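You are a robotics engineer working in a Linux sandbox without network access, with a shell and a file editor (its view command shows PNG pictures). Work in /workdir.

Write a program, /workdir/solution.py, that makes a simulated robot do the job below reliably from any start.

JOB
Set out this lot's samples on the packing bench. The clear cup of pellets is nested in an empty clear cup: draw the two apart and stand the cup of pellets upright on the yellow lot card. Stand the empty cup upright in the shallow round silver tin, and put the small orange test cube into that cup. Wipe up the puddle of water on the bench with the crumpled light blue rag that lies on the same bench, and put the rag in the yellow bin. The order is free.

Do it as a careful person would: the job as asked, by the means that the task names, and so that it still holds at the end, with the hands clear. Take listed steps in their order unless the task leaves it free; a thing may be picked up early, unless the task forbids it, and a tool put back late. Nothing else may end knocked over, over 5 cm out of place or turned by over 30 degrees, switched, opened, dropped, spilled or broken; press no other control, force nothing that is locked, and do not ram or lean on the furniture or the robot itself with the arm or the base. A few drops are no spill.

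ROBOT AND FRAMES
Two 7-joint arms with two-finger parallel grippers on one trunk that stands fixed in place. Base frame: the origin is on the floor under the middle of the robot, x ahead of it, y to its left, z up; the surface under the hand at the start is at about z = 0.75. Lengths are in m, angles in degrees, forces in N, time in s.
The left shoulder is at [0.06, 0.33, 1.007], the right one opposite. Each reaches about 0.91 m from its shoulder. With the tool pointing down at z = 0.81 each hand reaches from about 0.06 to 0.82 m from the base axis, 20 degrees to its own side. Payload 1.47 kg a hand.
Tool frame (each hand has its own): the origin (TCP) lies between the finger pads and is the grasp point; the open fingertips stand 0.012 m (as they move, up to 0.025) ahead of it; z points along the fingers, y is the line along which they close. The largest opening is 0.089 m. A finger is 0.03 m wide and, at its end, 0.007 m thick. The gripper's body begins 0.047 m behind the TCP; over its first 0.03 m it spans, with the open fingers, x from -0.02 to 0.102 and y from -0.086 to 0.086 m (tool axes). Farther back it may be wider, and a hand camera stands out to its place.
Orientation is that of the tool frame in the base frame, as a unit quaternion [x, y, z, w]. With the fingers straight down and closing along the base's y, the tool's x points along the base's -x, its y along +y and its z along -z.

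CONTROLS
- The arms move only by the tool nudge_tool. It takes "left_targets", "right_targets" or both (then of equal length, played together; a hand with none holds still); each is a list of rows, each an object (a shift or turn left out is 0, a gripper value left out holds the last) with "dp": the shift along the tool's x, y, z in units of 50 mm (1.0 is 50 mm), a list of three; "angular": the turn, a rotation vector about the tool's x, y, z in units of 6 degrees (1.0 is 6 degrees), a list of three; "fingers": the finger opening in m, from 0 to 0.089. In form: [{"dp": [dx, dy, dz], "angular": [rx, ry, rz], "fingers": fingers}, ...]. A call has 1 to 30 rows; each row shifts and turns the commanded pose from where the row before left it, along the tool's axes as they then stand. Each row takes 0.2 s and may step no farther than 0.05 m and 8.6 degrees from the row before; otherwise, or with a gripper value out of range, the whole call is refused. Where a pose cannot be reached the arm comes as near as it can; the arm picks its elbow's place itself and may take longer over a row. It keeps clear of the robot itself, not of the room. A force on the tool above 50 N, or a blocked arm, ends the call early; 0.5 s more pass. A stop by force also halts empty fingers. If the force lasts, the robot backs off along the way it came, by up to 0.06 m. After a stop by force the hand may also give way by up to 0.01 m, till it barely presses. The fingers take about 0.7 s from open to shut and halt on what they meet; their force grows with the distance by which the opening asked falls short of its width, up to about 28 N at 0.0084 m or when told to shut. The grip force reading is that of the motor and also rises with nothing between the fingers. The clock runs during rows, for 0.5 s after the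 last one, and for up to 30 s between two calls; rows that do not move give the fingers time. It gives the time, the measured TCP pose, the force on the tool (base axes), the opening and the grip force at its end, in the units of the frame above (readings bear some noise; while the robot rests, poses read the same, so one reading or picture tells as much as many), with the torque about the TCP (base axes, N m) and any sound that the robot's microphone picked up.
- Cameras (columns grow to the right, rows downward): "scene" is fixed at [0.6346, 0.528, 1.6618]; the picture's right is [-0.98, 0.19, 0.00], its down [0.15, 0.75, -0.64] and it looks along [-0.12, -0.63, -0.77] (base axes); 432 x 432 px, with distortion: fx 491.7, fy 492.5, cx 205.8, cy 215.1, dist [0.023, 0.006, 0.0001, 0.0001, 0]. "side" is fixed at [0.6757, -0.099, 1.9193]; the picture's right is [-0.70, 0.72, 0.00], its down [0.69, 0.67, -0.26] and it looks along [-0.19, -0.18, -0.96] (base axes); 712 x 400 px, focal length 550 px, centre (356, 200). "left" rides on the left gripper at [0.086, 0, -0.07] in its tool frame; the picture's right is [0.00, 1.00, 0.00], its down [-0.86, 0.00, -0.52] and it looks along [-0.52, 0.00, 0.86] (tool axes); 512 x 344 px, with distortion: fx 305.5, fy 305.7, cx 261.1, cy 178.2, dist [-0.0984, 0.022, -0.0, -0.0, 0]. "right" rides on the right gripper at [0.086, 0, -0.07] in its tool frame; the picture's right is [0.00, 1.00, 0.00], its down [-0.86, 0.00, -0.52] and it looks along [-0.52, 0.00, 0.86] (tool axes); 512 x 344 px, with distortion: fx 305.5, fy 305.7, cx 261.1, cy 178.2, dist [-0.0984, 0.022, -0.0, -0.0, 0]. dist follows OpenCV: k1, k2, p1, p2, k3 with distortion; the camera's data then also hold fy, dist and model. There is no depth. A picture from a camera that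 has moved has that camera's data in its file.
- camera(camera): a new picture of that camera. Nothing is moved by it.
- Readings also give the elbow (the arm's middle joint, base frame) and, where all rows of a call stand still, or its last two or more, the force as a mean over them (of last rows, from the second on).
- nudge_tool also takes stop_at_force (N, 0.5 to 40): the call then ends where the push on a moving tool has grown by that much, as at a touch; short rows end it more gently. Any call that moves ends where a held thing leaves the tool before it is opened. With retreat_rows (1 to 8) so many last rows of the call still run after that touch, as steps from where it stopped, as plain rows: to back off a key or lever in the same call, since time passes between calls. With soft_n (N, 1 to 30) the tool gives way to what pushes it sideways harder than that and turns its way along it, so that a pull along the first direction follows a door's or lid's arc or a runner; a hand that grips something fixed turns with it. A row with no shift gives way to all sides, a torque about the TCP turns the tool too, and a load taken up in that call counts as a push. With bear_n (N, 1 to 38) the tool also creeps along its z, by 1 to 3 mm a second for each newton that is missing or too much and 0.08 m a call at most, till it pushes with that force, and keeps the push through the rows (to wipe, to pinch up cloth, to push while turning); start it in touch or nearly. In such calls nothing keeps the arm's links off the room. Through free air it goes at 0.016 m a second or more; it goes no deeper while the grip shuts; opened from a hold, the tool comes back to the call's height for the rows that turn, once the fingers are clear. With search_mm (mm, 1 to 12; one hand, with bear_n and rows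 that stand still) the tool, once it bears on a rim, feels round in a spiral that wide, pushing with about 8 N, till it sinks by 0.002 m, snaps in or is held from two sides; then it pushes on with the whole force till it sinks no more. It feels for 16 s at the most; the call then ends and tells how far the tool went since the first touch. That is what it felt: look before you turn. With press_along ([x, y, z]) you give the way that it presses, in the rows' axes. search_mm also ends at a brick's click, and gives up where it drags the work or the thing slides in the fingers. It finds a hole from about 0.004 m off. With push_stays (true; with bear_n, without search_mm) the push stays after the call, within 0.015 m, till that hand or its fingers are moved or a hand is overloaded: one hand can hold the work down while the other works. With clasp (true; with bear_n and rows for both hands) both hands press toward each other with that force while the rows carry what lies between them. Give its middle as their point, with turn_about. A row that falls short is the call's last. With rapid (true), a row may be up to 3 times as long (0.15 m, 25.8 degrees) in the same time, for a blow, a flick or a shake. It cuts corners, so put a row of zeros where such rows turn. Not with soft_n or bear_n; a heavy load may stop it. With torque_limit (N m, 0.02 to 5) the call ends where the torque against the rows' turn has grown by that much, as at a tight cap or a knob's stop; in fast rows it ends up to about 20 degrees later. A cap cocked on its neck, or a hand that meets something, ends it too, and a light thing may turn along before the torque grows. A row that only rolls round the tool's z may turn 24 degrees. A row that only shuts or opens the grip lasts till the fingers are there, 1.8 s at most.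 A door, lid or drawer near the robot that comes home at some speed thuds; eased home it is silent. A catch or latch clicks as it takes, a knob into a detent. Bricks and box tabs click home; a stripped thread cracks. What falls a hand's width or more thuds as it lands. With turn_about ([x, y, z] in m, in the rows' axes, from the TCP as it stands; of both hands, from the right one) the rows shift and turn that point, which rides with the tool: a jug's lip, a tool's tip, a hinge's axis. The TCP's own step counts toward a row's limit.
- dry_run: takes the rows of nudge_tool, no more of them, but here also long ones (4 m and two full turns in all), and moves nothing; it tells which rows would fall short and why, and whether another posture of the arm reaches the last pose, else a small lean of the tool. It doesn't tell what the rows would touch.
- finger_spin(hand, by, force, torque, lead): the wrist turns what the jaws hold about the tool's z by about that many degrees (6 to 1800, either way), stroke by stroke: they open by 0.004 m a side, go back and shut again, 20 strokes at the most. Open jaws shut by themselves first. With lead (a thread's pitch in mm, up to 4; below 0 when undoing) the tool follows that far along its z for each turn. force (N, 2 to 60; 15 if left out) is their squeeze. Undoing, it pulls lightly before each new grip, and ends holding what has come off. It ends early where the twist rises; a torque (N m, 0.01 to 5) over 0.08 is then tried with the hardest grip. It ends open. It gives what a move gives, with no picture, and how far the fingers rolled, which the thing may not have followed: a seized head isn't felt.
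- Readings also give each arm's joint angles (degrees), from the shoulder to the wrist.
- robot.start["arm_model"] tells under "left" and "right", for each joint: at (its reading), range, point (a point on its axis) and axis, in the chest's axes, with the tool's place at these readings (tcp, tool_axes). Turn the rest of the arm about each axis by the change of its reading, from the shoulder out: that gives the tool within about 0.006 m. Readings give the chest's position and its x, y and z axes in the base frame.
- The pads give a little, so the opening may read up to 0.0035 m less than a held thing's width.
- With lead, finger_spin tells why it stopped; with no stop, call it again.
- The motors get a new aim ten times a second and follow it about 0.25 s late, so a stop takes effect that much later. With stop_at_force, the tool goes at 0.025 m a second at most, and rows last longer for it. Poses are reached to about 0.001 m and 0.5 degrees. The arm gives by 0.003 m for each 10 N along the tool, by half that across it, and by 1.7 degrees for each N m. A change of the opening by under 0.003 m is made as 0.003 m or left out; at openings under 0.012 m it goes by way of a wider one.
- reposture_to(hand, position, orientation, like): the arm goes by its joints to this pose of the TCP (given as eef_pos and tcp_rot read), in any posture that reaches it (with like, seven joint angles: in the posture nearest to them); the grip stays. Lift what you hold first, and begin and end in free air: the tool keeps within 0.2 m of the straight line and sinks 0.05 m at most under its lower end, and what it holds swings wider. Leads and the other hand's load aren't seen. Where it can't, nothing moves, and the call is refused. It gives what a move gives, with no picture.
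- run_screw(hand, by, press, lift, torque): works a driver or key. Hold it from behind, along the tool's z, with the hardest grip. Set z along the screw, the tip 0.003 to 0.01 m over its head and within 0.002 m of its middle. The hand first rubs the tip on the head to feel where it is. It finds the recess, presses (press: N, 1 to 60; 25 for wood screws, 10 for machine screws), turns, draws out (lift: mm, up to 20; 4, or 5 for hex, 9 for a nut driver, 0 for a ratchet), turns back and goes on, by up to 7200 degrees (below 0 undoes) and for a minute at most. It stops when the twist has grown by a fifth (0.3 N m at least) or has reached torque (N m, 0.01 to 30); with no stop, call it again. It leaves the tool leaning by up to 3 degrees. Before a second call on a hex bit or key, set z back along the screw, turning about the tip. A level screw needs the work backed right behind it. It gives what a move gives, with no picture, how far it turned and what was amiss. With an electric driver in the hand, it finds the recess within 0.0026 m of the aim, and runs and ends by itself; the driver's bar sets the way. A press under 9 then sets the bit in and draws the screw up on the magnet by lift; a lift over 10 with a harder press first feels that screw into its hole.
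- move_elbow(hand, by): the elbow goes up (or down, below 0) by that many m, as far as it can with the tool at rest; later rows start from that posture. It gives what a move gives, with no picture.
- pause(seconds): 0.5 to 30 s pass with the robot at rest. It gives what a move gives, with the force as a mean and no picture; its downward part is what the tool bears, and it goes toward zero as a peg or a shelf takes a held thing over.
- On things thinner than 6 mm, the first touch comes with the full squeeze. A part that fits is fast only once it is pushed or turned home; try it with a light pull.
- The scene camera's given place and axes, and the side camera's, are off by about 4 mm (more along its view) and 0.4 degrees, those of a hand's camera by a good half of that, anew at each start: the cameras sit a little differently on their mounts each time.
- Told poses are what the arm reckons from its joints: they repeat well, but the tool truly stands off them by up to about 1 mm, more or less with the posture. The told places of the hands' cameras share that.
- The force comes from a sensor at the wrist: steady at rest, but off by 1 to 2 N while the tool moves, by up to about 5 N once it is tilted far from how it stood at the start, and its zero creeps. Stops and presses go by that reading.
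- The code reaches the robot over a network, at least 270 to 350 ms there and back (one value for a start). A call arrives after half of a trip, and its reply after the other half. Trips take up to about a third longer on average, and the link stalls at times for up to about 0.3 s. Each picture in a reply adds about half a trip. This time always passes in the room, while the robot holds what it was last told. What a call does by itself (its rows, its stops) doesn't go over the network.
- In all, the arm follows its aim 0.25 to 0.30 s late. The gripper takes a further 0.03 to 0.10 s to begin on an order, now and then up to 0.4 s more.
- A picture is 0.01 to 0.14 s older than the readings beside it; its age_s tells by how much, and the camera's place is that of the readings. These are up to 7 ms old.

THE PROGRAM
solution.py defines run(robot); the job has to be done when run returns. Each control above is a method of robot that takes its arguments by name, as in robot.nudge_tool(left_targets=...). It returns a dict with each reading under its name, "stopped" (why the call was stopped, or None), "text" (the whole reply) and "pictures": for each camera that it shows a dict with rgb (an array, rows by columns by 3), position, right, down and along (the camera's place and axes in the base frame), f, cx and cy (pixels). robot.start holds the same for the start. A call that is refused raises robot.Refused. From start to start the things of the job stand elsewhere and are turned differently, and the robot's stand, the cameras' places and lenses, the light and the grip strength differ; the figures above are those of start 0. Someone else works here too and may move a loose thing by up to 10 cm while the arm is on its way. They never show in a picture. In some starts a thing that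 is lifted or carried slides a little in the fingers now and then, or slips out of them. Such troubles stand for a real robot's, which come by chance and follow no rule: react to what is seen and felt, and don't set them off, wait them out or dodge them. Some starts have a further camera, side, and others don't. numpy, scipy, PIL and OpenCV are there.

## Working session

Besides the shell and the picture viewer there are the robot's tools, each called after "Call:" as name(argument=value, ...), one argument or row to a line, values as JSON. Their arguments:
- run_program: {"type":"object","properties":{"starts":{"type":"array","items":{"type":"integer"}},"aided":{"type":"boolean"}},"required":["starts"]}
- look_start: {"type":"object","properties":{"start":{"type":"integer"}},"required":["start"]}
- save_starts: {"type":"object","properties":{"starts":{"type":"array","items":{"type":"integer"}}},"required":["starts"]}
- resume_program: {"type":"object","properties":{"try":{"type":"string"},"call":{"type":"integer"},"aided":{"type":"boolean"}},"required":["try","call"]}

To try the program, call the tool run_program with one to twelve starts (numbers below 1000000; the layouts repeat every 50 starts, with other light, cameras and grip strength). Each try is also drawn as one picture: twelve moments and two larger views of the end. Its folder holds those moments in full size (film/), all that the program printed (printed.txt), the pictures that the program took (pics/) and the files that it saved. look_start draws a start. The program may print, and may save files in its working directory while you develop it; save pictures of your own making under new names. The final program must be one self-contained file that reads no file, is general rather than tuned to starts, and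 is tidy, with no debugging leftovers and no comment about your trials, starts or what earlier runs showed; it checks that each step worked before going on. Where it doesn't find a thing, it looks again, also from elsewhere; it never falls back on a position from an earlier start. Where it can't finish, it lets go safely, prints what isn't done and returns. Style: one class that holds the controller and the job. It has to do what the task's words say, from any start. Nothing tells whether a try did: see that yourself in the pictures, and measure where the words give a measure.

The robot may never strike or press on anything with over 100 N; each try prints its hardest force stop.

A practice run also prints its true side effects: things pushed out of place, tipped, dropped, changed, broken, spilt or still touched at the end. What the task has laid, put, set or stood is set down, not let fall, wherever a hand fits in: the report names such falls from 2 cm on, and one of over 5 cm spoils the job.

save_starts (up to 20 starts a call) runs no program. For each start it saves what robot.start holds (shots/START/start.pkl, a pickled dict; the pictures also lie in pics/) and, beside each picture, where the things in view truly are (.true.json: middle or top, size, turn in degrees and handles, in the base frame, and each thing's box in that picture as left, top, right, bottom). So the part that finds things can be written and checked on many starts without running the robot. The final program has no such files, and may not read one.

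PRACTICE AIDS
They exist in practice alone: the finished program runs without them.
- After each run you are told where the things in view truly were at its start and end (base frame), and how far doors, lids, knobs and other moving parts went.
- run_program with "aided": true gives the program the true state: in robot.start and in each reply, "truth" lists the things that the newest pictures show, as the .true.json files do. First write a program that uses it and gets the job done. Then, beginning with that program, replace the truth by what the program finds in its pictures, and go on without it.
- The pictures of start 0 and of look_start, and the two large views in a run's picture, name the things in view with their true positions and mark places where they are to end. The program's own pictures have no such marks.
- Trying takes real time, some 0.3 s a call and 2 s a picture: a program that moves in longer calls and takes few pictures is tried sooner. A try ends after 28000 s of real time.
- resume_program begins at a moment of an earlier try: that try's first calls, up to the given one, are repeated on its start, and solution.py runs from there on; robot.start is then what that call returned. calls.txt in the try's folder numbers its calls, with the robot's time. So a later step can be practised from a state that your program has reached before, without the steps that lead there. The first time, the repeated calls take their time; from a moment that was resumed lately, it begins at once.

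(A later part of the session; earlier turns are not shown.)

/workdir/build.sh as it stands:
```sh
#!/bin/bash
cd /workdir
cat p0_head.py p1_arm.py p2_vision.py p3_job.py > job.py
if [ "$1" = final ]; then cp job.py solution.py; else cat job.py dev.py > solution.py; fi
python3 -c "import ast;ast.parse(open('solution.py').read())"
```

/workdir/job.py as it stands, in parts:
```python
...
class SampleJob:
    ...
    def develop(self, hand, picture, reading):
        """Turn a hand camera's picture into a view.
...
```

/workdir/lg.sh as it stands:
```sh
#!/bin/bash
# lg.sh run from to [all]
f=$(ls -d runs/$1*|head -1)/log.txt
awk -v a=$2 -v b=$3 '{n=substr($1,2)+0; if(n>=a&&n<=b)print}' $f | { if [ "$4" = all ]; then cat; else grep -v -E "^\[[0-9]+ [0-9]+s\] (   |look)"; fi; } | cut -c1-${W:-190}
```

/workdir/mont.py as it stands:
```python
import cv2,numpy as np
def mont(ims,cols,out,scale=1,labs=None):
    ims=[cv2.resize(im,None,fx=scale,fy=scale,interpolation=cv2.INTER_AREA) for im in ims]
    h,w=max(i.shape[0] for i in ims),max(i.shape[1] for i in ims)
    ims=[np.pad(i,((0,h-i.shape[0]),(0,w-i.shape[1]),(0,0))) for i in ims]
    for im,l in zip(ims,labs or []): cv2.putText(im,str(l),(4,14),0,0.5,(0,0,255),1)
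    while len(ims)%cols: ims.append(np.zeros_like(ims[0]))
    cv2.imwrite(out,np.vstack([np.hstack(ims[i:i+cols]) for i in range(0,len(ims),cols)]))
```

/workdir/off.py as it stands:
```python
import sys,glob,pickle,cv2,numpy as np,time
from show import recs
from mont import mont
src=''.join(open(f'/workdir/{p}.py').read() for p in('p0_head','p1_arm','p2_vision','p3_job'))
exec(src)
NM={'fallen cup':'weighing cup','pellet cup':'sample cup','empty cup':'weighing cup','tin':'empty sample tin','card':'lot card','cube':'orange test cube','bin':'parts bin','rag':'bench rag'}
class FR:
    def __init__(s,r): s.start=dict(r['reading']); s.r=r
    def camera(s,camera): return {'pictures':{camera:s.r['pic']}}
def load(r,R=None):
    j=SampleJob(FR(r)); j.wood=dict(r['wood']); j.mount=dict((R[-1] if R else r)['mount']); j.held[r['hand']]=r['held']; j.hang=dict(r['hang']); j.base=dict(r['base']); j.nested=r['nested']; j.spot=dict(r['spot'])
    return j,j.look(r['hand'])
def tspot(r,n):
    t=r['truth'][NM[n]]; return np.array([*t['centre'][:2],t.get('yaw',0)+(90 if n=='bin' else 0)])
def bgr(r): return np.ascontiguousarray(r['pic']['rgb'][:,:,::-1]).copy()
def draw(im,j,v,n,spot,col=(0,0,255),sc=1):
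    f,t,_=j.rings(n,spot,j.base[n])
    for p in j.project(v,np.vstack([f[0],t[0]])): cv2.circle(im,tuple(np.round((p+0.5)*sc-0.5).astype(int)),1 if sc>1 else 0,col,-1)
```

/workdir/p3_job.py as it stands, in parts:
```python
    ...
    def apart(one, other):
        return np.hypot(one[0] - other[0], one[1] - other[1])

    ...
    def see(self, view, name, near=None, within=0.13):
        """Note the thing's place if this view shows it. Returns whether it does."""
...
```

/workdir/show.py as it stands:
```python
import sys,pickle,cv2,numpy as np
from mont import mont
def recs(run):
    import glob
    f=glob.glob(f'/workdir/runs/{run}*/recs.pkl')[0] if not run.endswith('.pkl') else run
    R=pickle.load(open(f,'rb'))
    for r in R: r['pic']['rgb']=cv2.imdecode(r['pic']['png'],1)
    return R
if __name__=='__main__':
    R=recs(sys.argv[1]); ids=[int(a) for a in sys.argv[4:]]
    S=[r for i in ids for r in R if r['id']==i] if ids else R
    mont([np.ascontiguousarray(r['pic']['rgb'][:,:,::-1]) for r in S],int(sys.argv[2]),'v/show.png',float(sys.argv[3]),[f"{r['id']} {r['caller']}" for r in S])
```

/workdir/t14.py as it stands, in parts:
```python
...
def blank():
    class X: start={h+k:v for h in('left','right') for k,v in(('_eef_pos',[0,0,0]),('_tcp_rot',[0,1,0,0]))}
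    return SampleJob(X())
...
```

```bash
cd /workdir && ./lg.sh 029_start18 49 200 | cut -c1-130 | head -70
```

```text
[49 87s] INJECT
[51 90s] SETBACK ('injected slip',)
[55 99s] see fallen cup in 55 NO  [0 0] cpu 0.0
[55 99s] see fallen cup in 55 [0.5908 0.0935 0.    ] err [305.8 166.5] [0.61 0.55] cpu 3.6
[57 106s] see fallen cup in 57 NO  [0.55 0.55] cpu 0.1
[57 106s] see fallen cup in 57 [6.325e-01 4.730e-02 2.862e+02] err [347.5 120.2] [0.57 0.6 ] cpu 1.9
[59 109s] see fallen cup in 59 [0.6295 0.0085 0.    ] err [344.5  81.5] [0.58 0.86] cpu 0.4
[61 111s] see empty cup in 61 [0.6305 0.0123 0.    ] err [345.5  85.2] [0.68 0.79] cpu 0.0
[62 111s] turn empty cup [30.  0.]
[64 115s] see empty cup in 64 NO  [0.27 0.52] cpu 0.0
[66 118s] see empty cup in 66 [0.6308 0.0095 0.    ] err [345.8  82.5] [0.7  0.81] cpu 0.0
[67 118s] turn empty cup [210.   0.]
[70 131s] see empty cup in 70 NO  [0.39 0.6 ] cpu 0.0
[73 142s] see empty cup in 73 [0.6308 0.0085 0.    ] err [345.8  81.5] [0.67 0.8 ] cpu 0.0
[74 142s] turn empty cup [90.  0.]
[76 149s] see empty cup in 76 NO  [0.66 0.5 ] cpu 0.0
[78 154s] see empty cup in 78 [0.6308 0.0085 0.    ] err [345.8  81.5] [0.71 0.8 ] cpu 0.0
[79 154s] turn empty cup [30.  0.]
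[81 158s] see empty cup in 81 NO  [0.26 0.5 ] cpu 0.0
[81 158s] SETBACK ('the empty cup cannot be made out from close by',)
[84 163s] see fallen cup in 84 [0.6302 0.0115 0.    ] err [345.2  84.5] [0.57 0.76] cpu 0.4
[86 165s] see empty cup in 86 [0.6302 0.0085 0.    ] err [345.2  81.5] [0.69 0.8 ] cpu 0.0
[87 165s] turn empty cup [150.   0.]
[90 175s] see empty cup in 90 NO  [0.36 0.63] cpu 0.0
[93 184s] see empty cup in 93 [0.6305 0.012  0.    ] err [345.5  85. ] [0.69 0.77] cpu 0.0
[94 184s] turn empty cup [210.   0.]
[97 197s] see empty cup in 97 NO  [0.38 0.53] cpu 0.0
[100 208s] see empty cup in 100 [0.6307 0.0085 0.    ] err [345.7  81.5] [0.71 0.81] cpu 0.0
[101 208s] turn empty cup [270.   0.]
[104 223s] see empty cup in 104 NO  [0.46 0.43] cpu 0.1
[107 237s] see empty cup in 107 [0.6312 0.012  0.    ] err [346.2  85. ] [0.67 0.79] cpu 0.0
[108 237s] turn empty cup [30.  0.]
[110 241s] see empty cup in 110 NO  [0.18 0.55] cpu 0.0
[110 241s] SETBACK ('the empty cup cannot be made out from close by',)
[113 246s] see fallen cup in 113 [0.6297 0.012  0.    ] err [344.7  85. ] [0.58 0.76] cpu 0.5
[115 248s] see empty cup in 115 [0.6315 0.009  0.    ] err [346.5  82. ] [0.66 0.83] cpu 0.0
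[116 248s] turn empty cup [90.  0.]
[118 255s] see empty cup in 118 NO  [0.45 0.51] cpu 0.0
[120 260s] see empty cup in 120 [0.6305 0.0118 0.    ] err [345.5  84.8] [0.68 0.78] cpu 0.0
[121 260s] turn empty cup [150.   0.]
[124 270s] see empty cup in 124 NO  [0.32 0.72] cpu 0.0
[127 280s] see empty cup in 127 [0.631  0.0098 0.    ] err [346.   82.8] [0.67 0.79] cpu 0.0
[128 280s] turn empty cup [270.   0.]
[131 294s] see empty cup in 131 NO  [0.44 0.4 ] cpu 0.1
[134 309s] see empty cup in 134 [0.6302 0.0085 0.    ] err [345.2  81.5] [0.68 0.8 ] cpu 0.0
[135 309s] turn empty cup [210.   0.]
[138 321s] see empty cup in 138 NO  [0.36 0.49] cpu 0.0
[138 321s] SETBACK ('the empty cup cannot be made out from close by',)
[142 335s] see fallen cup in 142 [0.6307 0.012  0.    ] err [345.7  85. ] [0.57 0.81] cpu 0.4
[144 337s] see empty cup in 144 [0.6317 0.009  0.    ] err [346.7  82. ] [0.66 0.84] cpu 0.0
[145 337s] turn empty cup [90.  0.]
[147 343s] see empty cup in 147 NO  [0.47 0.43] cpu 0.0
[149 348s] see empty cup in 149 [0.6305 0.0115 0.    ] err [345.5  84.5] [0.71 0.77] cpu 0.0
[150 348s] turn empty cup [30.  0.]
[152 352s] see empty cup in 152 NO  [0.25 0.51] cpu 0.0
[154 356s] see empty cup in 154 [0.6302 0.0108 0.    ] err [345.2  83.8] [0.7  0.78] cpu 0.0
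[155 356s] turn empty cup [150.   0.]
[158 366s] see empty cup in 158 NO  [0.29 0.81] cpu 0.0
[161 375s] see empty cup in 161 [0.63   0.0123 0.    ] err [345.   85.2] [0.66 0.75] cpu 0.0
[162 375s] turn empty cup [210.   0.]
[165 387s] see empty cup in 165 NO  [0.4  0.64] cpu 0.0
```

```bash
cd /workdir && cat t14.py; cat offl.py | head -40
```

```text
# standing or lying? on the pictures of a final-build try
from off import *
import json
from scipy.spatial.transform import Rotation as Rot
def view_of(j,f,hand='left',opening=0.089):
    p=json.load(open(f[:-3]+'json')); p['rgb']=cv2.imread(f)[...,::-1]
    A=np.array([p['right'],p['down'],p['along']]); T=np.array([[0,1,0],[-0.857,0,-0.515],[-0.515,0,0.857]])
    R=Rot.from_matrix(A.T@T); tcp=np.array(p['position'])-R.apply([0.086,0,-0.07]); p['position']=np.array(p['position'])
    return j.develop(hand,p,{hand+'_eef_pos':tcp,hand+'_tcp_rot':R.as_quat(),hand+'_gripper_width':opening}),p
def blank():
    class X: start={h+k:v for h in('left','right') for k,v in(('_eef_pos',[0,0,0]),('_tcp_rot',[0,1,0,0]))}
    return SampleJob(X())
if __name__=='__main__':
    j=blank(); d='runs/023_start578929/pics/'; view_of(j,d+'003_left.png'); print(j.wood); j.nested=False; ims=[]
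    for n in(50,65,67,71,73,77,81,88,97,100):
        f=sorted(glob.glob(d+'%03d_left.png'%n)) or sorted(glob.glob(d+'04[6-9]_left.png'))[-1:]
        v,p=view_of(j,f[0]); t0=time.time(); o=[]
        for name in('empty cup','fallen cup'):
            s=j.fit(v,name,(0.42,-0.04)); o.append(None if s is None else (np.round(s,3).tolist(),np.round(np.ravel(j.outline_score(v,name,s,2.0)),2).tolist()))
        print(n,o,'%.1fs'%(time.time()-t0))
import sys,numpy as np
src=open('/workdir/p0_head.py').read()+open('/workdir/p2_vision.py').read()+'''
    @staticmethod
    def fingertip(opening):
        return np.sqrt(0.055 ** 2 - (opening / 2 - 0.009) ** 2) - 0.030
    def finger_points(self, opening):
        tip, pad = self.fingertip(opening), opening / 2
        side = [(0, tip), (0.007, tip), (0.013, tip - 0.012), (0.017, tip - 0.046), (0.045, tip - 0.07), (0, tip - 0.07)]
        return np.array([[(x, s * (pad + y), z) for y, z in side for x in (-0.015, 0.015)] for s in (-1, 1)])
'''
exec(src)
def job():
    j=SampleJob.__new__(SampleJob); j.wood={}; j.mount={h:np.zeros(3) for h in SIDE}; return j
```

```bash
cd /workdir && cat off.py; cat > t15.py <<'E'
# see_fallen_cup on recorded views, with and without hiding red things
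from off import *
from t14 import blank
import pickle,sys
def run(hide):
    out=[]
    for d in sorted(glob.glob('runs/02[789]_*')):
        recs=pickle.load(open(d+'/recs.pkl','rb'))
        for r in recs:
            fs=[f for f in r['fits'] if f[0]=='fallen cup']
            if not fs or r['caller']!='find': continue
            if d.endswith('start18') and r['id']>90: continue
            j=blank(); j.wood=r['wood']; j.mount=r['mount']; j.nested=False; j.spot=dict(r['spot']); j.base=r['base']
            p=dict(r['pic']); p['rgb']=cv2.imdecode(p['png'],1)
            v=j.develop('left',p,r['reading'])
            if hide: v.clear*=1-cv2.dilate((v.red>0.3).astype(np.uint8),np.ones((5,5)))
            f=fs[-1]; ok=j.see(v,'fallen cup',*f[1],**f[2]); t=r['truth'].get('weighing cup')
            out.append((d[5:],r['id'],ok,j.tipped,round(j.apart(j.spot['fallen cup'],t['centre'])*1000) if ok else None))
    return out
from multiprocessing import Pool
a,b=Pool(2).map(run,[0,1])
for x,y in zip(a,b):
    if x[2:4]!=y[2:4] or (x[4] or 0)>8 or (y[4] or 0)>8: print(x,y[2:])
print(len(a))
E
time python3 t15.py
```

```text
import sys,glob,pickle,cv2,numpy as np,time
from show import recs
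from mont import mont
src=''.join(open(f'/workdir/{p}.py').read() for p in('p0_head','p1_arm','p2_vision','p3_job'))
exec(src)
NM={'fallen cup':'weighing cup','pellet cup':'sample cup','empty cup':'weighing cup','tin':'empty sample tin','card':'lot card','cube':'orange test cube','bin':'parts bin','rag':'bench rag'}
class FR:
    def __init__(s,r): s.start=dict(r['reading']); s.r=r
    def camera(s,camera): return {'pictures':{camera:s.r['pic']}}
def load(r,R=None):
    j=SampleJob(FR(r)); j.wood=dict(r['wood']); j.mount=dict((R[-1] if R else r)['mount']); j.held[r['hand']]=r['held']; j.hang=dict(r['hang']); j.base=dict(r['base']); j.nested=r['nested']; j.spot=dict(r['spot'])
    return j,j.look(r['hand'])
def tspot(r,n):
    t=r['truth'][NM[n]]; return np.array([*t['centre'][:2],t.get('yaw',0)+(90 if n=='bin' else 0)])
def bgr(r): return np.ascontiguousarray(r['pic']['rgb'][:,:,::-1]).copy()
def draw(im,j,v,n,spot,col=(0,0,255),sc=1):
    f,t,_=j.rings(n,spot,j.base[n])
    for p in j.project(v,np.vstack([f[0],t[0]])): cv2.circle(im,tuple(np.round((p+0.5)*sc-0.5).astype(int)),1 if sc>1 else 0,col,-1)
('028_start21', 54, True, True, 14) (True, True, 14)
('028_start5', 57, True, True, 18) (True, True, 18)
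('028_start5', 82, True, True, 17) (True, True, 17)
('028_start5', 86, True, True, 19) (True, True, 19)
('028_start5', 93, True, True, 17) (True, True, 17)
('028_start5', 97, True, True, 19) (True, True, 19)
('029_start18', 55, True, False, 348) (False, False, None)
('029_start18', 57, True, True, 368) (True, True, 386)
('029_start18', 59, True, False, 354) (False, False, None)
('029_start18', 84, True, False, 355) (True, True, 339)
('029_start33', 65, True, True, 1) (True, True, 22)
('029_start40', 56, True, True, 10) (True, True, 10)
('029_start40', 94, True, True, 1) (True, True, 12)
71
real	1m14.004s
user	2m1.920s
sys	0m15.034s
```

```bash
cd /workdir && ./build.sh final && awk 'length>120{print FILENAME": "FNR}' solution.py; python3 -m pyflakes solution.py 2>&1 | head; python3 - <<'E'
import ast,re,random
src=open('solution.py').read(); t=ast.parse(src)
names=[n.name for n in ast.walk(t) if isinstance(n,ast.FunctionDef)]+[x.id for n in t.body if isinstance(n,ast.Assign) for x in n.targets]
print('unused',[n for n in names if len(re.findall(r'\b'+n+r'\b',src))<2])
attrs=set(re.findall(r'self\.(\w+)',src)); print('once',[a for a in attrs if len(re.findall(r'\b'+a+r'\b',src))<2])
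print(len(src.splitlines()),'lines; open( ->',src.count('open('),'truth' in src)
r=random.SystemRandom(); print([r.randrange(1000,1000000) for _ in range(12)])
E
md5sum solution.py; mkdir -p bak2 && cp p?_*.py solution.py bak2/
```

```text
python3.13: No module named pyflakes
unused ['__init__']
once []
1040 lines; open( -> 0 False
[8279, 814234, 461234, 243015, 310550, 841926, 240610, 91956, 122330, 909141, 109038, 822753]
c45741018c288534e5c8550046f896ea  solution.py
```

Call:
run_program(
  starts=[8279,814234,461234,243015,310550,841926,240610,91956,122330,909141,109038,822753],
)

```text
start 8279: the program ran to its end; ended at 346 s after 175 calls; force stops 0; side effects: none; picture: runs/030_start8279/film.png
truly, at the start (base frame, m): sample cup middle [0.4, -0.08, 0.799], turned -90.0 degrees; lot card middle [0.332, 0.169, 0.75], turned 140.0 degrees; weighing cup middle [0.4, -0.08, 0.79], turned -90.0 degrees; empty sample tin middle [0.392, 0.386, 0.761], turned -127.0 degrees; orange test cube middle [0.308, 0.016, 0.76], turned -62.0 degrees; bench rag middle [0.748, -0.479, 0.759], its own corners [[0.711, -0.428, 0.751], [0.692, -0.504, 0.751], [0.793, -0.516, 0.751], [0.804, -0.476, 0.752]], 33% lying open; parts bin middle [0.424, -0.228, 0.787], turned -40.0 degrees; desiccant sachet middle [0.55, -0.2, 0.753]; desiccant sachet middle [0.55, -0.13, 0.753]; desiccant sachet middle [0.64, -0.2, 0.753]; desiccant sachet middle [0.64, -0.13, 0.753]
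truly, at the end (base frame, m): sample cup middle [0.331, 0.169, 0.796], turned -60.0 degrees; lot card middle [0.332, 0.169, 0.75], turned 140.0 degrees; weighing cup middle [0.391, 0.386, 0.794], turned -30.0 degrees; empty sample tin middle [0.392, 0.386, 0.761], turned -127.0 degrees; orange test cube middle [0.39, 0.385, 0.768], turned -76.0 degrees; bench rag middle [0.422, -0.233, 0.768], its own corners [[0.458, -0.204, 0.754], [0.445, -0.195, 0.754], [0.38, -0.264, 0.754], [0.43, -0.29, 0.754]], 31% lying open; parts bin middle [0.425, -0.229, 0.787], turned -40.0 degrees; desiccant carton middle [0.45, -0.655, 0.842], turned -93.0 degrees; mailer box middle [0.625, 0.33, 0.783], turned -90.0 degrees
truly, parts that move: mailer box lid turns from 0 (shut) to 150 (open) degrees: 115 at the start, 110 to 115 on the way, 115 at the end; code scanner scan button slides from 0 (shut) to 5 (open) mm: -0 at the start, -0 to -0 on the way, -0 at the end; code scanner power switch turns from 0 (shut) to 50 (open) degrees: 50 at the start, 50 to 50 on the way, 50 at the end; mailer box tuck flap turns from 90 (shut) to 0 (open) degrees: -0 at the start, -0 to -0 on the way, -0 at the end; mailer box lid turns from 0 (shut) to 150 (open) degrees: 110 at the start, 110 to 110 on the way, 110 at the end; mailer box lid turns from 0 (shut) to 150 (open) degrees: 110.3 at the start, 110.3 to 110.3 on the way, 110.3 at the end
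Trying again to put the cube into the empty cup (the fingers did not close on the cube).
Done: stand the cup of pellets on the card.
Done: stand the empty cup in the tin.
Done: put the cube into the empty cup.
Done: wipe up the puddle.
Done: put the rag in the bin.

start 814234: the program ran to its end; ended at 316 s after 168 calls; force stops 0; side effects: none; picture: runs/030_start814234/film.png
truly, at the start (base frame, m): sample cup middle [0.4, -0.08, 0.799], turned -90.0 degrees; lot card middle [0.371, 0.071, 0.75], turned 47.0 degrees; weighing cup middle [0.4, -0.08, 0.79], turned -90.0 degrees; empty sample tin middle [0.397, 0.397, 0.761], turned 87.0 degrees; orange test cube middle [0.284, 0.194, 0.76], turned -170.0 degrees; bench rag middle [0.748, -0.479, 0.759], its own corners [[0.711, -0.428, 0.751], [0.692, -0.504, 0.751], [0.793, -0.516, 0.751], [0.804, -0.476, 0.752]], 33% lying open; parts bin middle [0.384, -0.199, 0.787], turned -80.0 degrees; desiccant sachet middle [0.55, -0.2, 0.753]; bagged spool middle [0.61, 0.04, 0.781], turned -70.0 degrees; desiccant sachet middle [0.55, -0.13, 0.753]; desiccant sachet middle [0.64, -0.2, 0.753]
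truly, at the end (base frame, m): sample cup middle [0.371, 0.07, 0.796], turned -76.0 degrees; lot card middle [0.371, 0.071, 0.75], turned 47.0 degrees; weighing cup middle [0.397, 0.396, 0.794], turned -30.0 degrees; empty sample tin middle [0.397, 0.397, 0.761], turned 87.0 degrees; orange test cube middle [0.398, 0.395, 0.768], turned -150.0 degrees; bench rag middle [0.395, -0.212, 0.767], its own corners [[0.344, -0.185, 0.754], [0.37, -0.225, 0.754], [0.438, -0.223, 0.754], [0.397, -0.179, 0.754]], 35% lying open; parts bin middle [0.384, -0.198, 0.787], turned -79.0 degrees; desiccant carton middle [0.45, -0.655, 0.842], turned -93.0 degrees; code scanner scan button middle [0.55, 0.54, 0.829], slid to -0.0 (shut 0.0, open 0.005); mailer box middle [0.625, 0.33, 0.783], turned -90.0 degrees
truly, parts that move: code scanner scan button slides from 0 (shut) to 5 (open) mm: -0 at the start, -0 to -0 on the way, -0 at the end; mailer box lid turns from 0 (shut) to 150 (open) degrees: 115 at the start, 110 to 115 on the way, 115 at the end; code scanner power switch turns from 0 (shut) to 50 (open) degrees: 50 at the start, 50 to 50 on the way, 50 at the end; mailer box tuck flap turns from 90 (shut) to 0 (open) degrees: -0 at the start, -0 to -0 on the way, -0 at the end; mailer box lid turns from 0 (shut) to 150 (open) degrees: 110 at the start, 110 to 110 on the way, 110 at the end; mailer box lid turns from 0 (shut) to 150 (open) degrees: 110.3 at the start, 110.3 to 110.3 on the way, 110.3 at the end
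Done: stand the cup of pellets on the card.
Done: stand the empty cup in the tin.
Done: put the cube into the empty cup.
Done: wipe up the puddle.
Done: put the rag in the bin.

start 461234: the program ran to its end; ended at 306 s after 160 calls; force stops 0; side effects: none; picture: runs/030_start461234/film.png
truly, at the start (base frame, m): sample cup middle [0.4, -0.08, 0.799], turned -90.0 degrees; lot card middle [0.371, 0.071, 0.75], turned 47.0 degrees; weighing cup middle [0.4, -0.08, 0.79], turned -90.0 degrees; empty sample tin middle [0.397, 0.397, 0.761], turned 87.0 degrees; orange test cube middle [0.284, 0.194, 0.76], turned -170.0 degrees; bench rag middle [0.748, -0.479, 0.759], its own corners [[0.711, -0.428, 0.751], [0.692, -0.504, 0.751], [0.793, -0.516, 0.751], [0.804, -0.476, 0.752]], 33% lying open; parts bin middle [0.384, -0.199, 0.787], turned -80.0 degrees; desiccant sachet middle [0.55, -0.2, 0.753]; desiccant sachet middle [0.55, -0.13, 0.753]; desiccant sachet middle [0.64, -0.2, 0.753]; desiccant carton middle [0.45, -0.655, 0.842], turned -93.0 degrees; desiccant sachet middle [0.64, -0.13, 0.753]; bagged spool middle [0.61, 0.04, 0.781], turned -70.0 degrees
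truly, at the end (base frame, m): sample cup middle [0.372, 0.07, 0.796], turned -75.0 degrees; lot card middle [0.371, 0.071, 0.75], turned 47.0 degrees; weighing cup middle [0.398, 0.399, 0.794], turned -21.0 degrees; empty sample tin middle [0.397, 0.397, 0.761], turned 87.0 degrees; orange test cube middle [0.4, 0.4, 0.768], turned -150.0 degrees; bench rag middle [0.391, -0.194, 0.768], its own corners [[0.361, -0.196, 0.781], [0.349, -0.176, 0.754], [0.436, -0.171, 0.754], [0.416, -0.164, 0.767]], 26% lying open; parts bin middle [0.384, -0.2, 0.787], turned -79.0 degrees; desiccant carton middle [0.45, -0.655, 0.842], turned -93.0 degrees; code scanner scan button middle [0.55, 0.54, 0.829], slid to -0.0 (shut 0.0, open 0.005); mailer box middle [0.625, 0.33, 0.783], turned -90.0 degrees
truly, parts that move: code scanner scan button slides from 0 (shut) to 5 (open) mm: -0 at the start, -0 to -0 on the way, -0 at the end; mailer box lid turns from 0 (shut) to 150 (open) degrees: 115 at the start, 110 to 115 on the way, 115 at the end; mailer box tuck flap turns from 90 (shut) to 0 (open) degrees: -0 at the start, -0 to -0 on the way, -0 at the end; mailer box lid turns from 0 (shut) to 150 (open) degrees: 110 at the start, 110 to 110 on the way, 110 at the end; mailer box lid turns from 0 (shut) to 150 (open) degrees: 110.3 at the start, 110.3 to 110.3 on the way, 110.3 at the end
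Done: stand the cup of pellets on the card.
Done: stand the empty cup in the tin.
Done: put the cube into the empty cup.
Done: wipe up the puddle.
Done: put the rag in the bin.

start 243015: the program ran to its end; ended at 337 s after 167 calls; force stops 0; side effects: none; picture: runs/030_start243015/film.png
truly, at the start (base frame, m): sample cup middle [0.4, -0.13, 0.799], turned -90.0 degrees; lot card middle [0.399, 0.024, 0.75], turned 73.0 degrees; weighing cup middle [0.4, -0.13, 0.79], turned -90.0 degrees; empty sample tin middle [0.302, 0.168, 0.761], turned 167.0 degrees; orange test cube middle [0.305, 0.061, 0.76], turned 118.0 degrees; bench rag middle [0.748, -0.529, 0.759], its own corners [[0.711, -0.478, 0.751], [0.692, -0.554, 0.751], [0.793, -0.566, 0.751], [0.804, -0.526, 0.752]], 33% lying open; parts bin middle [0.399, -0.276, 0.787], turned -122.0 degrees; bagged spool middle [0.61, -0.01, 0.781], turned -70.0 degrees; desiccant sachet middle [0.55, -0.25, 0.753]; desiccant carton middle [0.45, -0.705, 0.842], turned -93.0 degrees; desiccant sachet middle [0.55, -0.18, 0.753]; desiccant sachet middle [0.64, -0.25, 0.753]; mailer box middle [0.625, 0.28, 0.783], turned -90.0 degrees
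truly, at the end (base frame, m): sample cup middle [0.4, 0.024, 0.796], turned -81.0 degrees; lot card middle [0.399, 0.024, 0.75], turned 73.0 degrees; weighing cup middle [0.3, 0.164, 0.794], turned -66.0 degrees; empty sample tin middle [0.302, 0.168, 0.761], turned 167.0 degrees; orange test cube middle [0.3, 0.164, 0.768], turned -16.0 degrees; bench rag middle [0.408, -0.275, 0.768], its own corners [[0.372, -0.247, 0.754], [0.389, -0.278, 0.754], [0.452, -0.292, 0.754], [0.454, -0.294, 0.79]], 26% lying open; parts bin middle [0.399, -0.276, 0.787], turned -122.0 degrees; desiccant carton middle [0.45, -0.705, 0.842], turned -93.0 degrees; mailer box middle [0.625, 0.28, 0.783], turned -90.0 degrees; desiccant sachet middle [0.55, -0.25, 0.753]
truly, parts that move: code scanner scan button slides from 0 (shut) to 5 (open) mm: -0 at the start, -0 to -0 on the way, -0 at the end; mailer box lid turns from 0 (shut) to 150 (open) degrees: 115 at the start, 110 to 115 on the way, 110 at the end; mailer box lid turns from 0 (shut) to 150 (open) degrees: 110 at the start, 110 to 110 on the way, 110 at the end; mailer box lid turns from 0 (shut) to 150 (open) degrees: 110.3 at the start, 110.3 to 110.3 on the way, 110.3 at the end
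Done: stand the cup of pellets on the card.
Done: stand the empty cup in the tin.
Done: put the cube into the empty cup.
Done: wipe up the puddle.
Done: put the rag in the bin.

start 310550: the program ran to its end; ended at 328 s after 165 calls; force stops 0; side effects: none; picture: runs/030_start310550/film.png
truly, at the start (base frame, m): sample cup middle [0.45, -0.13, 0.799], turned -90.0 degrees; lot card middle [0.47, 0.05, 0.75], turned -90.0 degrees; weighing cup middle [0.45, -0.13, 0.79], turned -90.0 degrees; empty sample tin middle [0.401, 0.186, 0.761], turned -116.0 degrees; orange test cube middle [0.506, -0.04, 0.76], turned -168.0 degrees; bench rag middle [0.798, -0.529, 0.759], its own corners [[0.761, -0.478, 0.751], [0.742, -0.554, 0.751], [0.843, -0.566, 0.751], [0.854, -0.526, 0.752]], 33% lying open; parts bin middle [0.4, -0.283, 0.787], turned 1.0 degrees; bagged spool middle [0.66, -0.01, 0.781], turned -70.0 degrees; desiccant sachet middle [0.6, -0.25, 0.753]
truly, at the end (base frame, m): sample cup middle [0.47, 0.051, 0.796], turned -75.0 degrees; lot card middle [0.47, 0.05, 0.75], turned -90.0 degrees; weighing cup middle [0.401, 0.189, 0.794], turned -69.0 degrees; empty sample tin middle [0.401, 0.186, 0.761], turned -116.0 degrees; orange test cube middle [0.398, 0.19, 0.768], turned 72.0 degrees; bench rag middle [0.395, -0.286, 0.768], its own corners [[0.429, -0.259, 0.754], [0.408, -0.255, 0.754], [0.361, -0.313, 0.754], [0.432, -0.317, 0.754]], 32% lying open; parts bin middle [0.402, -0.283, 0.787], turned 1.0 degrees; desiccant carton middle [0.5, -0.705, 0.842], turned -93.0 degrees
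truly, parts that move: code scanner scan button slides from 0 (shut) to 5 (open) mm: -0 at the start, -0 to -0 on the way, -0 at the end; mailer box lid turns from 0 (shut) to 150 (open) degrees: 115 at the start, 110 to 115 on the way, 115 at the end; mailer box lid turns from 0 (shut) to 150 (open) degrees: 110.3 at the start, 110.3 to 110.3 on the way, 110.3 at the end; mailer box lid turns from 0 (shut) to 150 (open) degrees: 110 at the start, 110 to 110 on the way, 110 at the end
Done: stand the cup of pellets on the card.
Done: stand the empty cup in the tin.
Done: put the cube into the empty cup.
Done: wipe up the puddle.
Done: put the rag in the bin.

start 841926: the program ran to its end; ended at 467 s after 203 calls; force stops 0; side effects: none; picture: runs/030_start841926/film.png
truly, at the start (base frame, m): sample cup middle [0.45, -0.13, 0.799], turned -90.0 degrees; lot card middle [0.454, 0.03, 0.75], turned 81.0 degrees; weighing cup middle [0.45, -0.13, 0.79], turned -90.0 degrees; empty sample tin middle [0.493, 0.277, 0.761], turned -96.0 degrees; orange test cube middle [0.444, 0.138, 0.76], turned 151.0 degrees; bench rag middle [0.798, -0.529, 0.759], its own corners [[0.761, -0.478, 0.751], [0.742, -0.554, 0.751], [0.844, -0.566, 0.751], [0.854, -0.526, 0.752]], 33% lying open; parts bin middle [0.413, -0.273, 0.787], turned -23.0 degrees; bagged spool middle [0.66, -0.01, 0.781], turned -70.0 degrees; desiccant sachet middle [0.6, -0.25, 0.753]; desiccant sachet middle [0.6, -0.18, 0.753]; desiccant carton middle [0.5, -0.705, 0.842], turned -93.0 degrees; desiccant sachet middle [0.69, -0.25, 0.753]; desiccant sachet middle [0.69, -0.18, 0.753]; mailer box middle [0.675, 0.28, 0.783], turned -90.0 degrees
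truly, at the end (base frame, m): sample cup middle [0.454, 0.03, 0.796], turned -90.0 degrees; lot card middle [0.454, 0.03, 0.75], turned 81.0 degrees; weighing cup middle [0.494, 0.278, 0.794], turned -60.0 degrees; empty sample tin middle [0.493, 0.277, 0.761], turned -96.0 degrees; orange test cube middle [0.492, 0.282, 0.768], turned -68.0 degrees; bench rag middle [0.417, -0.279, 0.762], its own corners [[0.465, -0.25, 0.754], [0.424, -0.235, 0.754], [0.415, -0.313, 0.754], [0.44, -0.306, 0.754]], 39% lying open; parts bin middle [0.413, -0.273, 0.787], turned -23.0 degrees; code scanner scan button middle [0.6, 0.49, 0.829], slid to -0.0 (shut 0.0, open 0.005); desiccant carton middle [0.5, -0.705, 0.842], turned -93.0 degrees
truly, parts that move: code scanner scan button slides from 0 (shut) to 5 (open) mm: -0 at the start, -0 to -0 on the way, -0 at the end; mailer box lid turns from 0 (shut) to 150 (open) degrees: 115 at the start, 110 to 115 on the way, 115 at the end; mailer box tuck flap turns from 90 (shut) to 0 (open) degrees: -0 at the start, -0 to -0 on the way, -0 at the end; mailer box lid turns from 0 (shut) to 150 (open) degrees: 110.3 at the start, 110.3 to 110.3 on the way, 110.3 at the end; mailer box lid turns from 0 (shut) to 150 (open) degrees: 110 at the start, 110 to 110 on the way, 110 at the end
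Trying again to wipe up the puddle (it does not look done).
Done: stand the cup of pellets on the card.
Done: stand the empty cup in the tin.
Done: put the cube into the empty cup.
Done: wipe up the puddle.
Done: put the rag in the bin.

start 240610: the program ran to its end; ended at 335 s after 168 calls; force stops 0; side effects: none; picture: runs/030_start240610/film.png
truly, at the start (base frame, m): sample cup middle [0.4, -0.08, 0.799], turned -90.0 degrees; lot card middle [0.395, 0.134, 0.75], turned -177.0 degrees; weighing cup middle [0.4, -0.08, 0.79], turned -90.0 degrees; empty sample tin middle [0.418, 0.349, 0.761], turned -92.0 degrees; orange test cube middle [0.351, 0.033, 0.76], turned -164.0 degrees; bench rag middle [0.748, -0.479, 0.759], its own corners [[0.711, -0.428, 0.751], [0.692, -0.504, 0.751], [0.793, -0.516, 0.751], [0.804, -0.476, 0.752]], 33% lying open; parts bin middle [0.302, -0.211, 0.787], turned 103.0 degrees; desiccant sachet middle [0.55, -0.2, 0.753]; desiccant sachet middle [0.55, -0.13, 0.753]; bagged spool middle [0.61, 0.04, 0.781], turned -70.0 degrees; desiccant sachet middle [0.64, -0.2, 0.753]
truly, at the end (base frame, m): sample cup middle [0.395, 0.133, 0.796], turned -60.0 degrees; lot card middle [0.395, 0.134, 0.75], turned -177.0 degrees; weighing cup middle [0.417, 0.349, 0.794], turned -30.0 degrees; empty sample tin middle [0.418, 0.349, 0.761], turned -92.0 degrees; orange test cube middle [0.417, 0.35, 0.768], turned -166.0 degrees; bench rag middle [0.304, -0.202, 0.766], its own corners [[0.268, -0.193, 0.754], [0.28, -0.235, 0.754], [0.353, -0.182, 0.754], [0.299, -0.171, 0.756]], 32% lying open; parts bin middle [0.302, -0.21, 0.787], turned 103.0 degrees; desiccant carton middle [0.45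, -0.655, 0.842], turned -93.0 degrees; code scanner scan button middle [0.55, 0.54, 0.829], slid to -0.0 (shut 0.0, open 0.005); mailer box middle [0.625, 0.33, 0.783], turned -90.0 degrees
truly, parts that move: mailer box lid turns from 0 (shut) to 150 (open) degrees: 115 at the start, 110 to 115 on the way, 115 at the end; mailer box tuck flap turns from 90 (shut) to 0 (open) degrees: -0 at the start, -0 to -0 on the way, -0 at the end; code scanner power switch turns from 0 (shut) to 50 (open) degrees: 50 at the start, 50 to 50 on the way, 50 at the end; code scanner scan button slides from 0 (shut) to 5 (open) mm: -0 at the start, -0 to -0 on the way, -0 at the end; mailer box lid turns from 0 (shut) to 150 (open) degrees: 110 at the start, 110 to 110 on the way, 110 at the end; mailer box lid turns from 0 (shut) to 150 (open) degrees: 110.3 at the start, 110.3 to 110.3 on the way, 110.3 at the end
Trying again to put the cube into the empty cup (the cube is no longer under the hand).
Done: stand the cup of pellets on the card.
Done: stand the empty cup in the tin.
Done: put the cube into the empty cup.
Done: wipe up the puddle.
Done: put the rag in the bin.

start 91956: the program ran to its end; ended at 312 s after 160 calls; force stops 0; side effects: none; picture: runs/030_start91956/film.png
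truly, at the start (base frame, m): sample cup middle [0.4, -0.08, 0.799], turned -90.0 degrees; lot card middle [0.33, 0.188, 0.75], turned 30.0 degrees; weighing cup middle [0.4, -0.08, 0.79], turned -90.0 degrees; empty sample tin middle [0.39, 0.405, 0.761], turned 64.0 degrees; orange test cube middle [0.259, -0.102, 0.76], turned -109.0 degrees; bench rag middle [0.748, -0.479, 0.759], its own corners [[0.711, -0.428, 0.751], [0.692, -0.504, 0.751], [0.793, -0.516, 0.751], [0.804, -0.476, 0.752]], 33% lying open; parts bin middle [0.315, -0.193, 0.787], turned 83.0 degrees; bagged spool middle [0.61, 0.04, 0.781], turned -70.0 degrees; desiccant sachet middle [0.55, -0.13, 0.753]; desiccant sachet middle [0.55, -0.2, 0.753]
truly, at the end (base frame, m): sample cup middle [0.331, 0.187, 0.796], turned -60.0 degrees; lot card middle [0.33, 0.188, 0.75], turned 30.0 degrees; weighing cup middle [0.392, 0.403, 0.794], turned -74.0 degrees; empty sample tin middle [0.39, 0.405, 0.761], turned 64.0 degrees; orange test cube middle [0.391, 0.401, 0.768], turned -61.0 degrees; bench rag middle [0.318, -0.204, 0.77], its own corners [[0.294, -0.166, 0.754], [0.287, -0.2, 0.754], [0.367, -0.196, 0.754], [0.352, -0.183, 0.754]], 36% lying open; parts bin middle [0.315, -0.193, 0.787], turned 83.0 degrees; desiccant carton middle [0.45, -0.655, 0.842], turned -93.0 degrees; mailer box middle [0.625, 0.33, 0.783], turned -90.0 degrees
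truly, parts that move: mailer box lid turns from 0 (shut) to 150 (open) degrees: 115 at the start, 110 to 115 on the way, 115 at the end; code scanner scan button slides from 0 (shut) to 5 (open) mm: -0 at the start, -0 to -0 on the way, -0 at the end; mailer box lid turns from 0 (shut) to 150 (open) degrees: 110 at the start, 110 to 110 on the way, 110 at the end; mailer box lid turns from 0 (shut) to 150 (open) degrees: 110.3 at the start, 110.3 to 110.3 on the way, 110.3 at the end
Done: stand the cup of pellets on the card.
Done: stand the empty cup in the tin.
Done: put the cube into the empty cup.
Done: wipe up the puddle.
Done: put the rag in the bin.

start 122330: the program ran to its end; ended at 340 s after 162 calls; force stops 0; side effects: none; picture: runs/030_start122330/film.png
truly, at the start (base frame, m): sample cup middle [0.4, -0.08, 0.799], turned -90.0 degrees; lot card middle [0.358, 0.043, 0.75], turned 164.0 degrees; weighing cup middle [0.4, -0.08, 0.79], turned -90.0 degrees; empty sample tin middle [0.309, 0.305, 0.761], turned -36.0 degrees; orange test cube middle [0.416, 0.256, 0.76], turned 86.0 degrees; bench rag middle [0.748, -0.479, 0.759], its own corners [[0.711, -0.428, 0.751], [0.692, -0.504, 0.751], [0.793, -0.516, 0.751], [0.804, -0.476, 0.752]], 33% lying open; parts bin middle [0.329, -0.212, 0.787], turned -34.0 degrees; bagged spool middle [0.61, 0.04, 0.781], turned -70.0 degrees; desiccant sachet middle [0.55, -0.2, 0.753]; desiccant sachet middle [0.55, -0.13, 0.753]
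truly, at the end (base frame, m): sample cup middle [0.358, 0.042, 0.796], turned -75.0 degrees; lot card middle [0.358, 0.043, 0.75], turned 164.0 degrees; weighing cup middle [0.308, 0.307, 0.794], turned -46.0 degrees; empty sample tin middle [0.309, 0.305, 0.761], turned -36.0 degrees; orange test cube middle [0.305, 0.308, 0.768], turned -91.0 degrees; bench rag middle [0.325, -0.213, 0.766], its own corners [[0.348, -0.189, 0.754], [0.315, -0.183, 0.754], [0.273, -0.229, 0.754], [0.342, -0.244, 0.754]], 31% lying open; parts bin middle [0.328, -0.211, 0.787], turned -34.0 degrees; desiccant carton middle [0.45, -0.655, 0.842], turned -93.0 degrees; mailer box middle [0.625, 0.33, 0.783], turned -90.0 degrees
truly, parts that move: code scanner scan button slides from 0 (shut) to 5 (open) mm: -0 at the start, -0 to -0 on the way, -0 at the end; mailer box lid turns from 0 (shut) to 150 (open) degrees: 115 at the start, 110 to 115 on the way, 110 at the end; mailer box lid turns from 0 (shut) to 150 (open) degrees: 110 at the start, 110 to 110 on the way, 110 at the end; mailer box lid turns from 0 (shut) to 150 (open) degrees: 110.3 at the start, 110.3 to 110.3 on the way, 110.3 at the end
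Done: stand the cup of pellets on the card.
Done: stand the empty cup in the tin.
Done: put the cube into the empty cup.
Done: wipe up the puddle.
Done: put the rag in the bin.

start 909141: the program ran to its end; ended at 324 s after 159 calls; force stops 0; side effects: none; picture: runs/030_start909141/film.png
truly, at the start (base frame, m): sample cup middle [0.4, -0.08, 0.799], turned -90.0 degrees; lot card middle [0.42, 0.1, 0.75], turned -90.0 degrees; weighing cup middle [0.4, -0.08, 0.79], turned -90.0 degrees; empty sample tin middle [0.392, 0.489, 0.761], turned 121.0 degrees; orange test cube middle [0.335, 0.079, 0.76], turned 18.0 degrees; bench rag middle [0.748, -0.479, 0.759], its own corners [[0.711, -0.428, 0.751], [0.692, -0.504, 0.751], [0.793, -0.516, 0.751], [0.804, -0.476, 0.752]], 33% lying open; parts bin middle [0.431, -0.196, 0.787], turned -4.0 degrees; desiccant sachet middle [0.55, -0.2, 0.753]; desiccant sachet middle [0.55, -0.13, 0.753]; bagged spool middle [0.61, 0.04, 0.781], turned -70.0 degrees; desiccant sachet middle [0.64, -0.2, 0.753]; desiccant sachet middle [0.64, -0.13, 0.753]; mailer box middle [0.625, 0.33, 0.783], turned -90.0 degrees
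truly, at the end (base frame, m): sample cup middle [0.42, 0.099, 0.796], turned -60.0 degrees; lot card middle [0.42, 0.1, 0.75], turned -90.0 degrees; weighing cup middle [0.392, 0.489, 0.794], turned 0.0 degrees; empty sample tin middle [0.392, 0.489, 0.761], turned 121.0 degrees; orange test cube middle [0.392, 0.489, 0.768], turned 45.0 degrees; bench rag middle [0.426, -0.201, 0.766], its own corners [[0.405, -0.154, 0.776], [0.447, -0.168, 0.754], [0.418, -0.251, 0.765], [0.437, -0.229, 0.756]], 29% lying open; parts bin middle [0.43, -0.196, 0.787], turned -4.0 degrees; desiccant carton middle [0.45, -0.655, 0.842], turned -93.0 degrees; code scanner scan button middle [0.55, 0.54, 0.829], slid to -0.0 (shut 0.0, open 0.005); mailer box middle [0.625, 0.33, 0.783], turned -90.0 degrees
truly, parts that move: code scanner scan button slides from 0 (shut) to 5 (open) mm: -0 at the start, -0 to -0 on the way, -0 at the end; mailer box lid turns from 0 (shut) to 150 (open) degrees: 115 at the start, 110 to 115 on the way, 115 at the end; code scanner power switch turns from 0 (shut) to 50 (open) degrees: 50 at the start, 50 to 50 on the way, 50 at the end; mailer box lid turns from 0 (shut) to 150 (open) degrees: 110 at the start, 110 to 110 on the way, 110 at the end; mailer box lid turns from 0 (shut) to 150 (open) degrees: 110.3 at the start, 110.3 to 110.3 on the way, 110.3 at the end
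Done: stand the cup of pellets on the card.
Done: stand the empty cup in the tin.
Done: put the cube into the empty cup.
Done: wipe up the puddle.
Done: put the rag in the bin.

start 109038: the program ran to its end; ended at 337 s after 163 calls; force stops 0; side effects: none; picture: runs/030_start109038/film.png
truly, at the start (base frame, m): sample cup middle [0.4, -0.08, 0.799], turned -90.0 degrees; lot card middle [0.31, 0.07, 0.75], turned -23.0 degrees; weighing cup middle [0.4, -0.08, 0.79], turned -90.0 degrees; empty sample tin middle [0.352, 0.276, 0.761], turned 118.0 degrees; orange test cube middle [0.335, 0.179, 0.76], turned 1.0 degrees; bench rag middle [0.748, -0.479, 0.759], its own corners [[0.711, -0.428, 0.751], [0.692, -0.504, 0.751], [0.793, -0.516, 0.751], [0.804, -0.476, 0.752]], 33% lying open; parts bin middle [0.382, -0.232, 0.787], turned -40.0 degrees; desiccant sachet middle [0.55, -0.2, 0.753]; desiccant sachet middle [0.55, -0.13, 0.753]; bagged spool middle [0.61, 0.04, 0.781], turned -70.0 degrees; desiccant sachet middle [0.64, -0.2, 0.753]; desiccant sachet middle [0.64, -0.13, 0.753]
truly, at the end (base frame, m): sample cup middle [0.311, 0.068, 0.796], turned -79.0 degrees; lot card middle [0.31, 0.07, 0.75], turned -23.0 degrees; weighing cup middle [0.351, 0.274, 0.794], turned -46.0 degrees; empty sample tin middle [0.352, 0.276, 0.761], turned 118.0 degrees; orange test cube middle [0.35, 0.274, 0.768], turned 91.0 degrees; bench rag middle [0.372, -0.229, 0.768], its own corners [[0.398, -0.208, 0.754], [0.388, -0.204, 0.754], [0.331, -0.234, 0.754], [0.372, -0.267, 0.754]], 37% lying open; parts bin middle [0.38, -0.231, 0.787], turned -40.0 degrees; desiccant carton middle [0.45, -0.655, 0.842], turned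 -93.0 degrees; mailer box middle [0.625, 0.33, 0.783], turned -90.0 degrees
truly, parts that move: code scanner scan button slides from 0 (shut) to 5 (open) mm: -0 at the start, -0 to -0 on the way, -0 at the end; mailer box lid turns from 0 (shut) to 150 (open) degrees: 115 at the start, 110 to 115 on the way, 115 at the end; mailer box lid turns from 0 (shut) to 150 (open) degrees: 110 at the start, 110 to 110 on the way, 110 at the end; mailer box lid turns from 0 (shut) to 150 (open) degrees: 110.3 at the start, 110.3 to 110.3 on the way, 110.3 at the end
Done: stand the cup of pellets on the card.
Done: stand the empty cup in the tin.
Done: put the cube into the empty cup.
Done: wipe up the puddle.
Done: put the rag in the bin.

start 822753: the program ran to its end; ended at 291 s after 158 calls; force stops 0; side effects: none; picture: runs/030_start822753/film.png
truly, at the start (base frame, m): sample cup middle [0.4, -0.08, 0.799], turned -90.0 degrees; lot card middle [0.358, 0.172, 0.75], turned 35.0 degrees; weighing cup middle [0.4, -0.08, 0.79], turned -90.0 degrees; empty sample tin middle [0.387, 0.342, 0.761], turned 135.0 degrees; orange test cube middle [0.334, -0.084, 0.76], turned 60.0 degrees; bench rag middle [0.748, -0.479, 0.759], its own corners [[0.711, -0.428, 0.751], [0.692, -0.504, 0.751], [0.793, -0.516, 0.751], [0.804, -0.476, 0.752]], 33% lying open; parts bin middle [0.41, -0.209, 0.787], turned 100.0 degrees; bagged spool middle [0.61, 0.04, 0.781], turned -70.0 degrees; desiccant sachet middle [0.55, -0.13, 0.753]; desiccant sachet middle [0.55, -0.2, 0.753]
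truly, at the end (base frame, m): sample cup middle [0.359, 0.172, 0.796], turned -60.0 degrees; lot card middle [0.358, 0.172, 0.75], turned 35.0 degrees; weighing cup middle [0.389, 0.341, 0.794], turned -30.0 degrees; empty sample tin middle [0.387, 0.342, 0.761], turned 135.0 degrees; orange test cube middle [0.389, 0.34, 0.768], turned 106.0 degrees; bench rag middle [0.419, -0.21, 0.765], its own corners [[0.362, -0.2, 0.754], [0.383, -0.23, 0.754], [0.462, -0.217, 0.754], [0.432, -0.18, 0.755]], 31% lying open; parts bin middle [0.41, -0.208, 0.787], turned 100.0 degrees; desiccant carton middle [0.45, -0.655, 0.842], turned -93.0 degrees; mailer box middle [0.625, 0.33, 0.783], turned -90.0 degrees
truly, parts that move: mailer box lid turns from 0 (shut) to 150 (open) degrees: 115 at the start, 110 to 115 on the way, 115 at the end; code scanner power switch turns from 0 (shut) to 50 (open) degrees: 50 at the start, 50 to 50 on the way, 50 at the end; code scanner scan button slides from 0 (shut) to 5 (open) mm: -0 at the start, -0 to -0 on the way, -0 at the end; mailer box lid turns from 0 (shut) to 150 (open) degrees: 110 at the start, 110 to 110 on the way, 110 at the end; mailer box lid turns from 0 (shut) to 150 (open) degrees: 110.3 at the start, 110.3 to 110.3 on the way, 110.3 at the end
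Done: stand the cup of pellets on the card.
Done: stand the empty cup in the tin.
Done: put the cube into the empty cup.
Done: wipe up the puddle.
Done: put the rag in the bin.
```

```bash
cd /workdir && cat chk.py; python3 chk.py 030 0 6 v/end_a.png; python3 chk.py 030 6 12 v/end_b.png
```

```text
# per try: puddle before | the two looks after the last wipe | right camera at the end
import sys,glob,json,cv2,numpy as np
rows=[]
for d in sorted(glob.glob(f'runs/{sys.argv[1]}_*'))[int(sys.argv[2]):int(sys.argv[3])]:
    R=sorted(glob.glob(d+'/pics/*_right.png')); L=sorted(glob.glob(d+'/pics/*_left.png'))
    J=[json.load(open(f[:-3]+'json')) for f in R]
    wl=[i for i,j in enumerate(J) if i>3 and j['position'][1]<-0.2 and j['position'][0]>0.38 and abs(j['position'][2]-1.06)<0.004 and abs(j['along'][2]+0.857)<0.01]
    ims=[R[wl[0]-3],R[wl[-2]],R[wl[-1]],R[-1],L[-1]]
    row=[cv2.resize(cv2.imread(f),(372,250),interpolation=cv2.INTER_AREA) for f in ims]
    r=np.hstack(row); cv2.putText(r,d.split('start')[1]+' (%d wipe looks)'%len(wl),(4,14),0,0.5,(0,0,255),1); rows.append(r)
cv2.imwrite(sys.argv[4],np.vstack([np.pad(r,((0,2),(0,0),(0,0))) for r in rows]))
```

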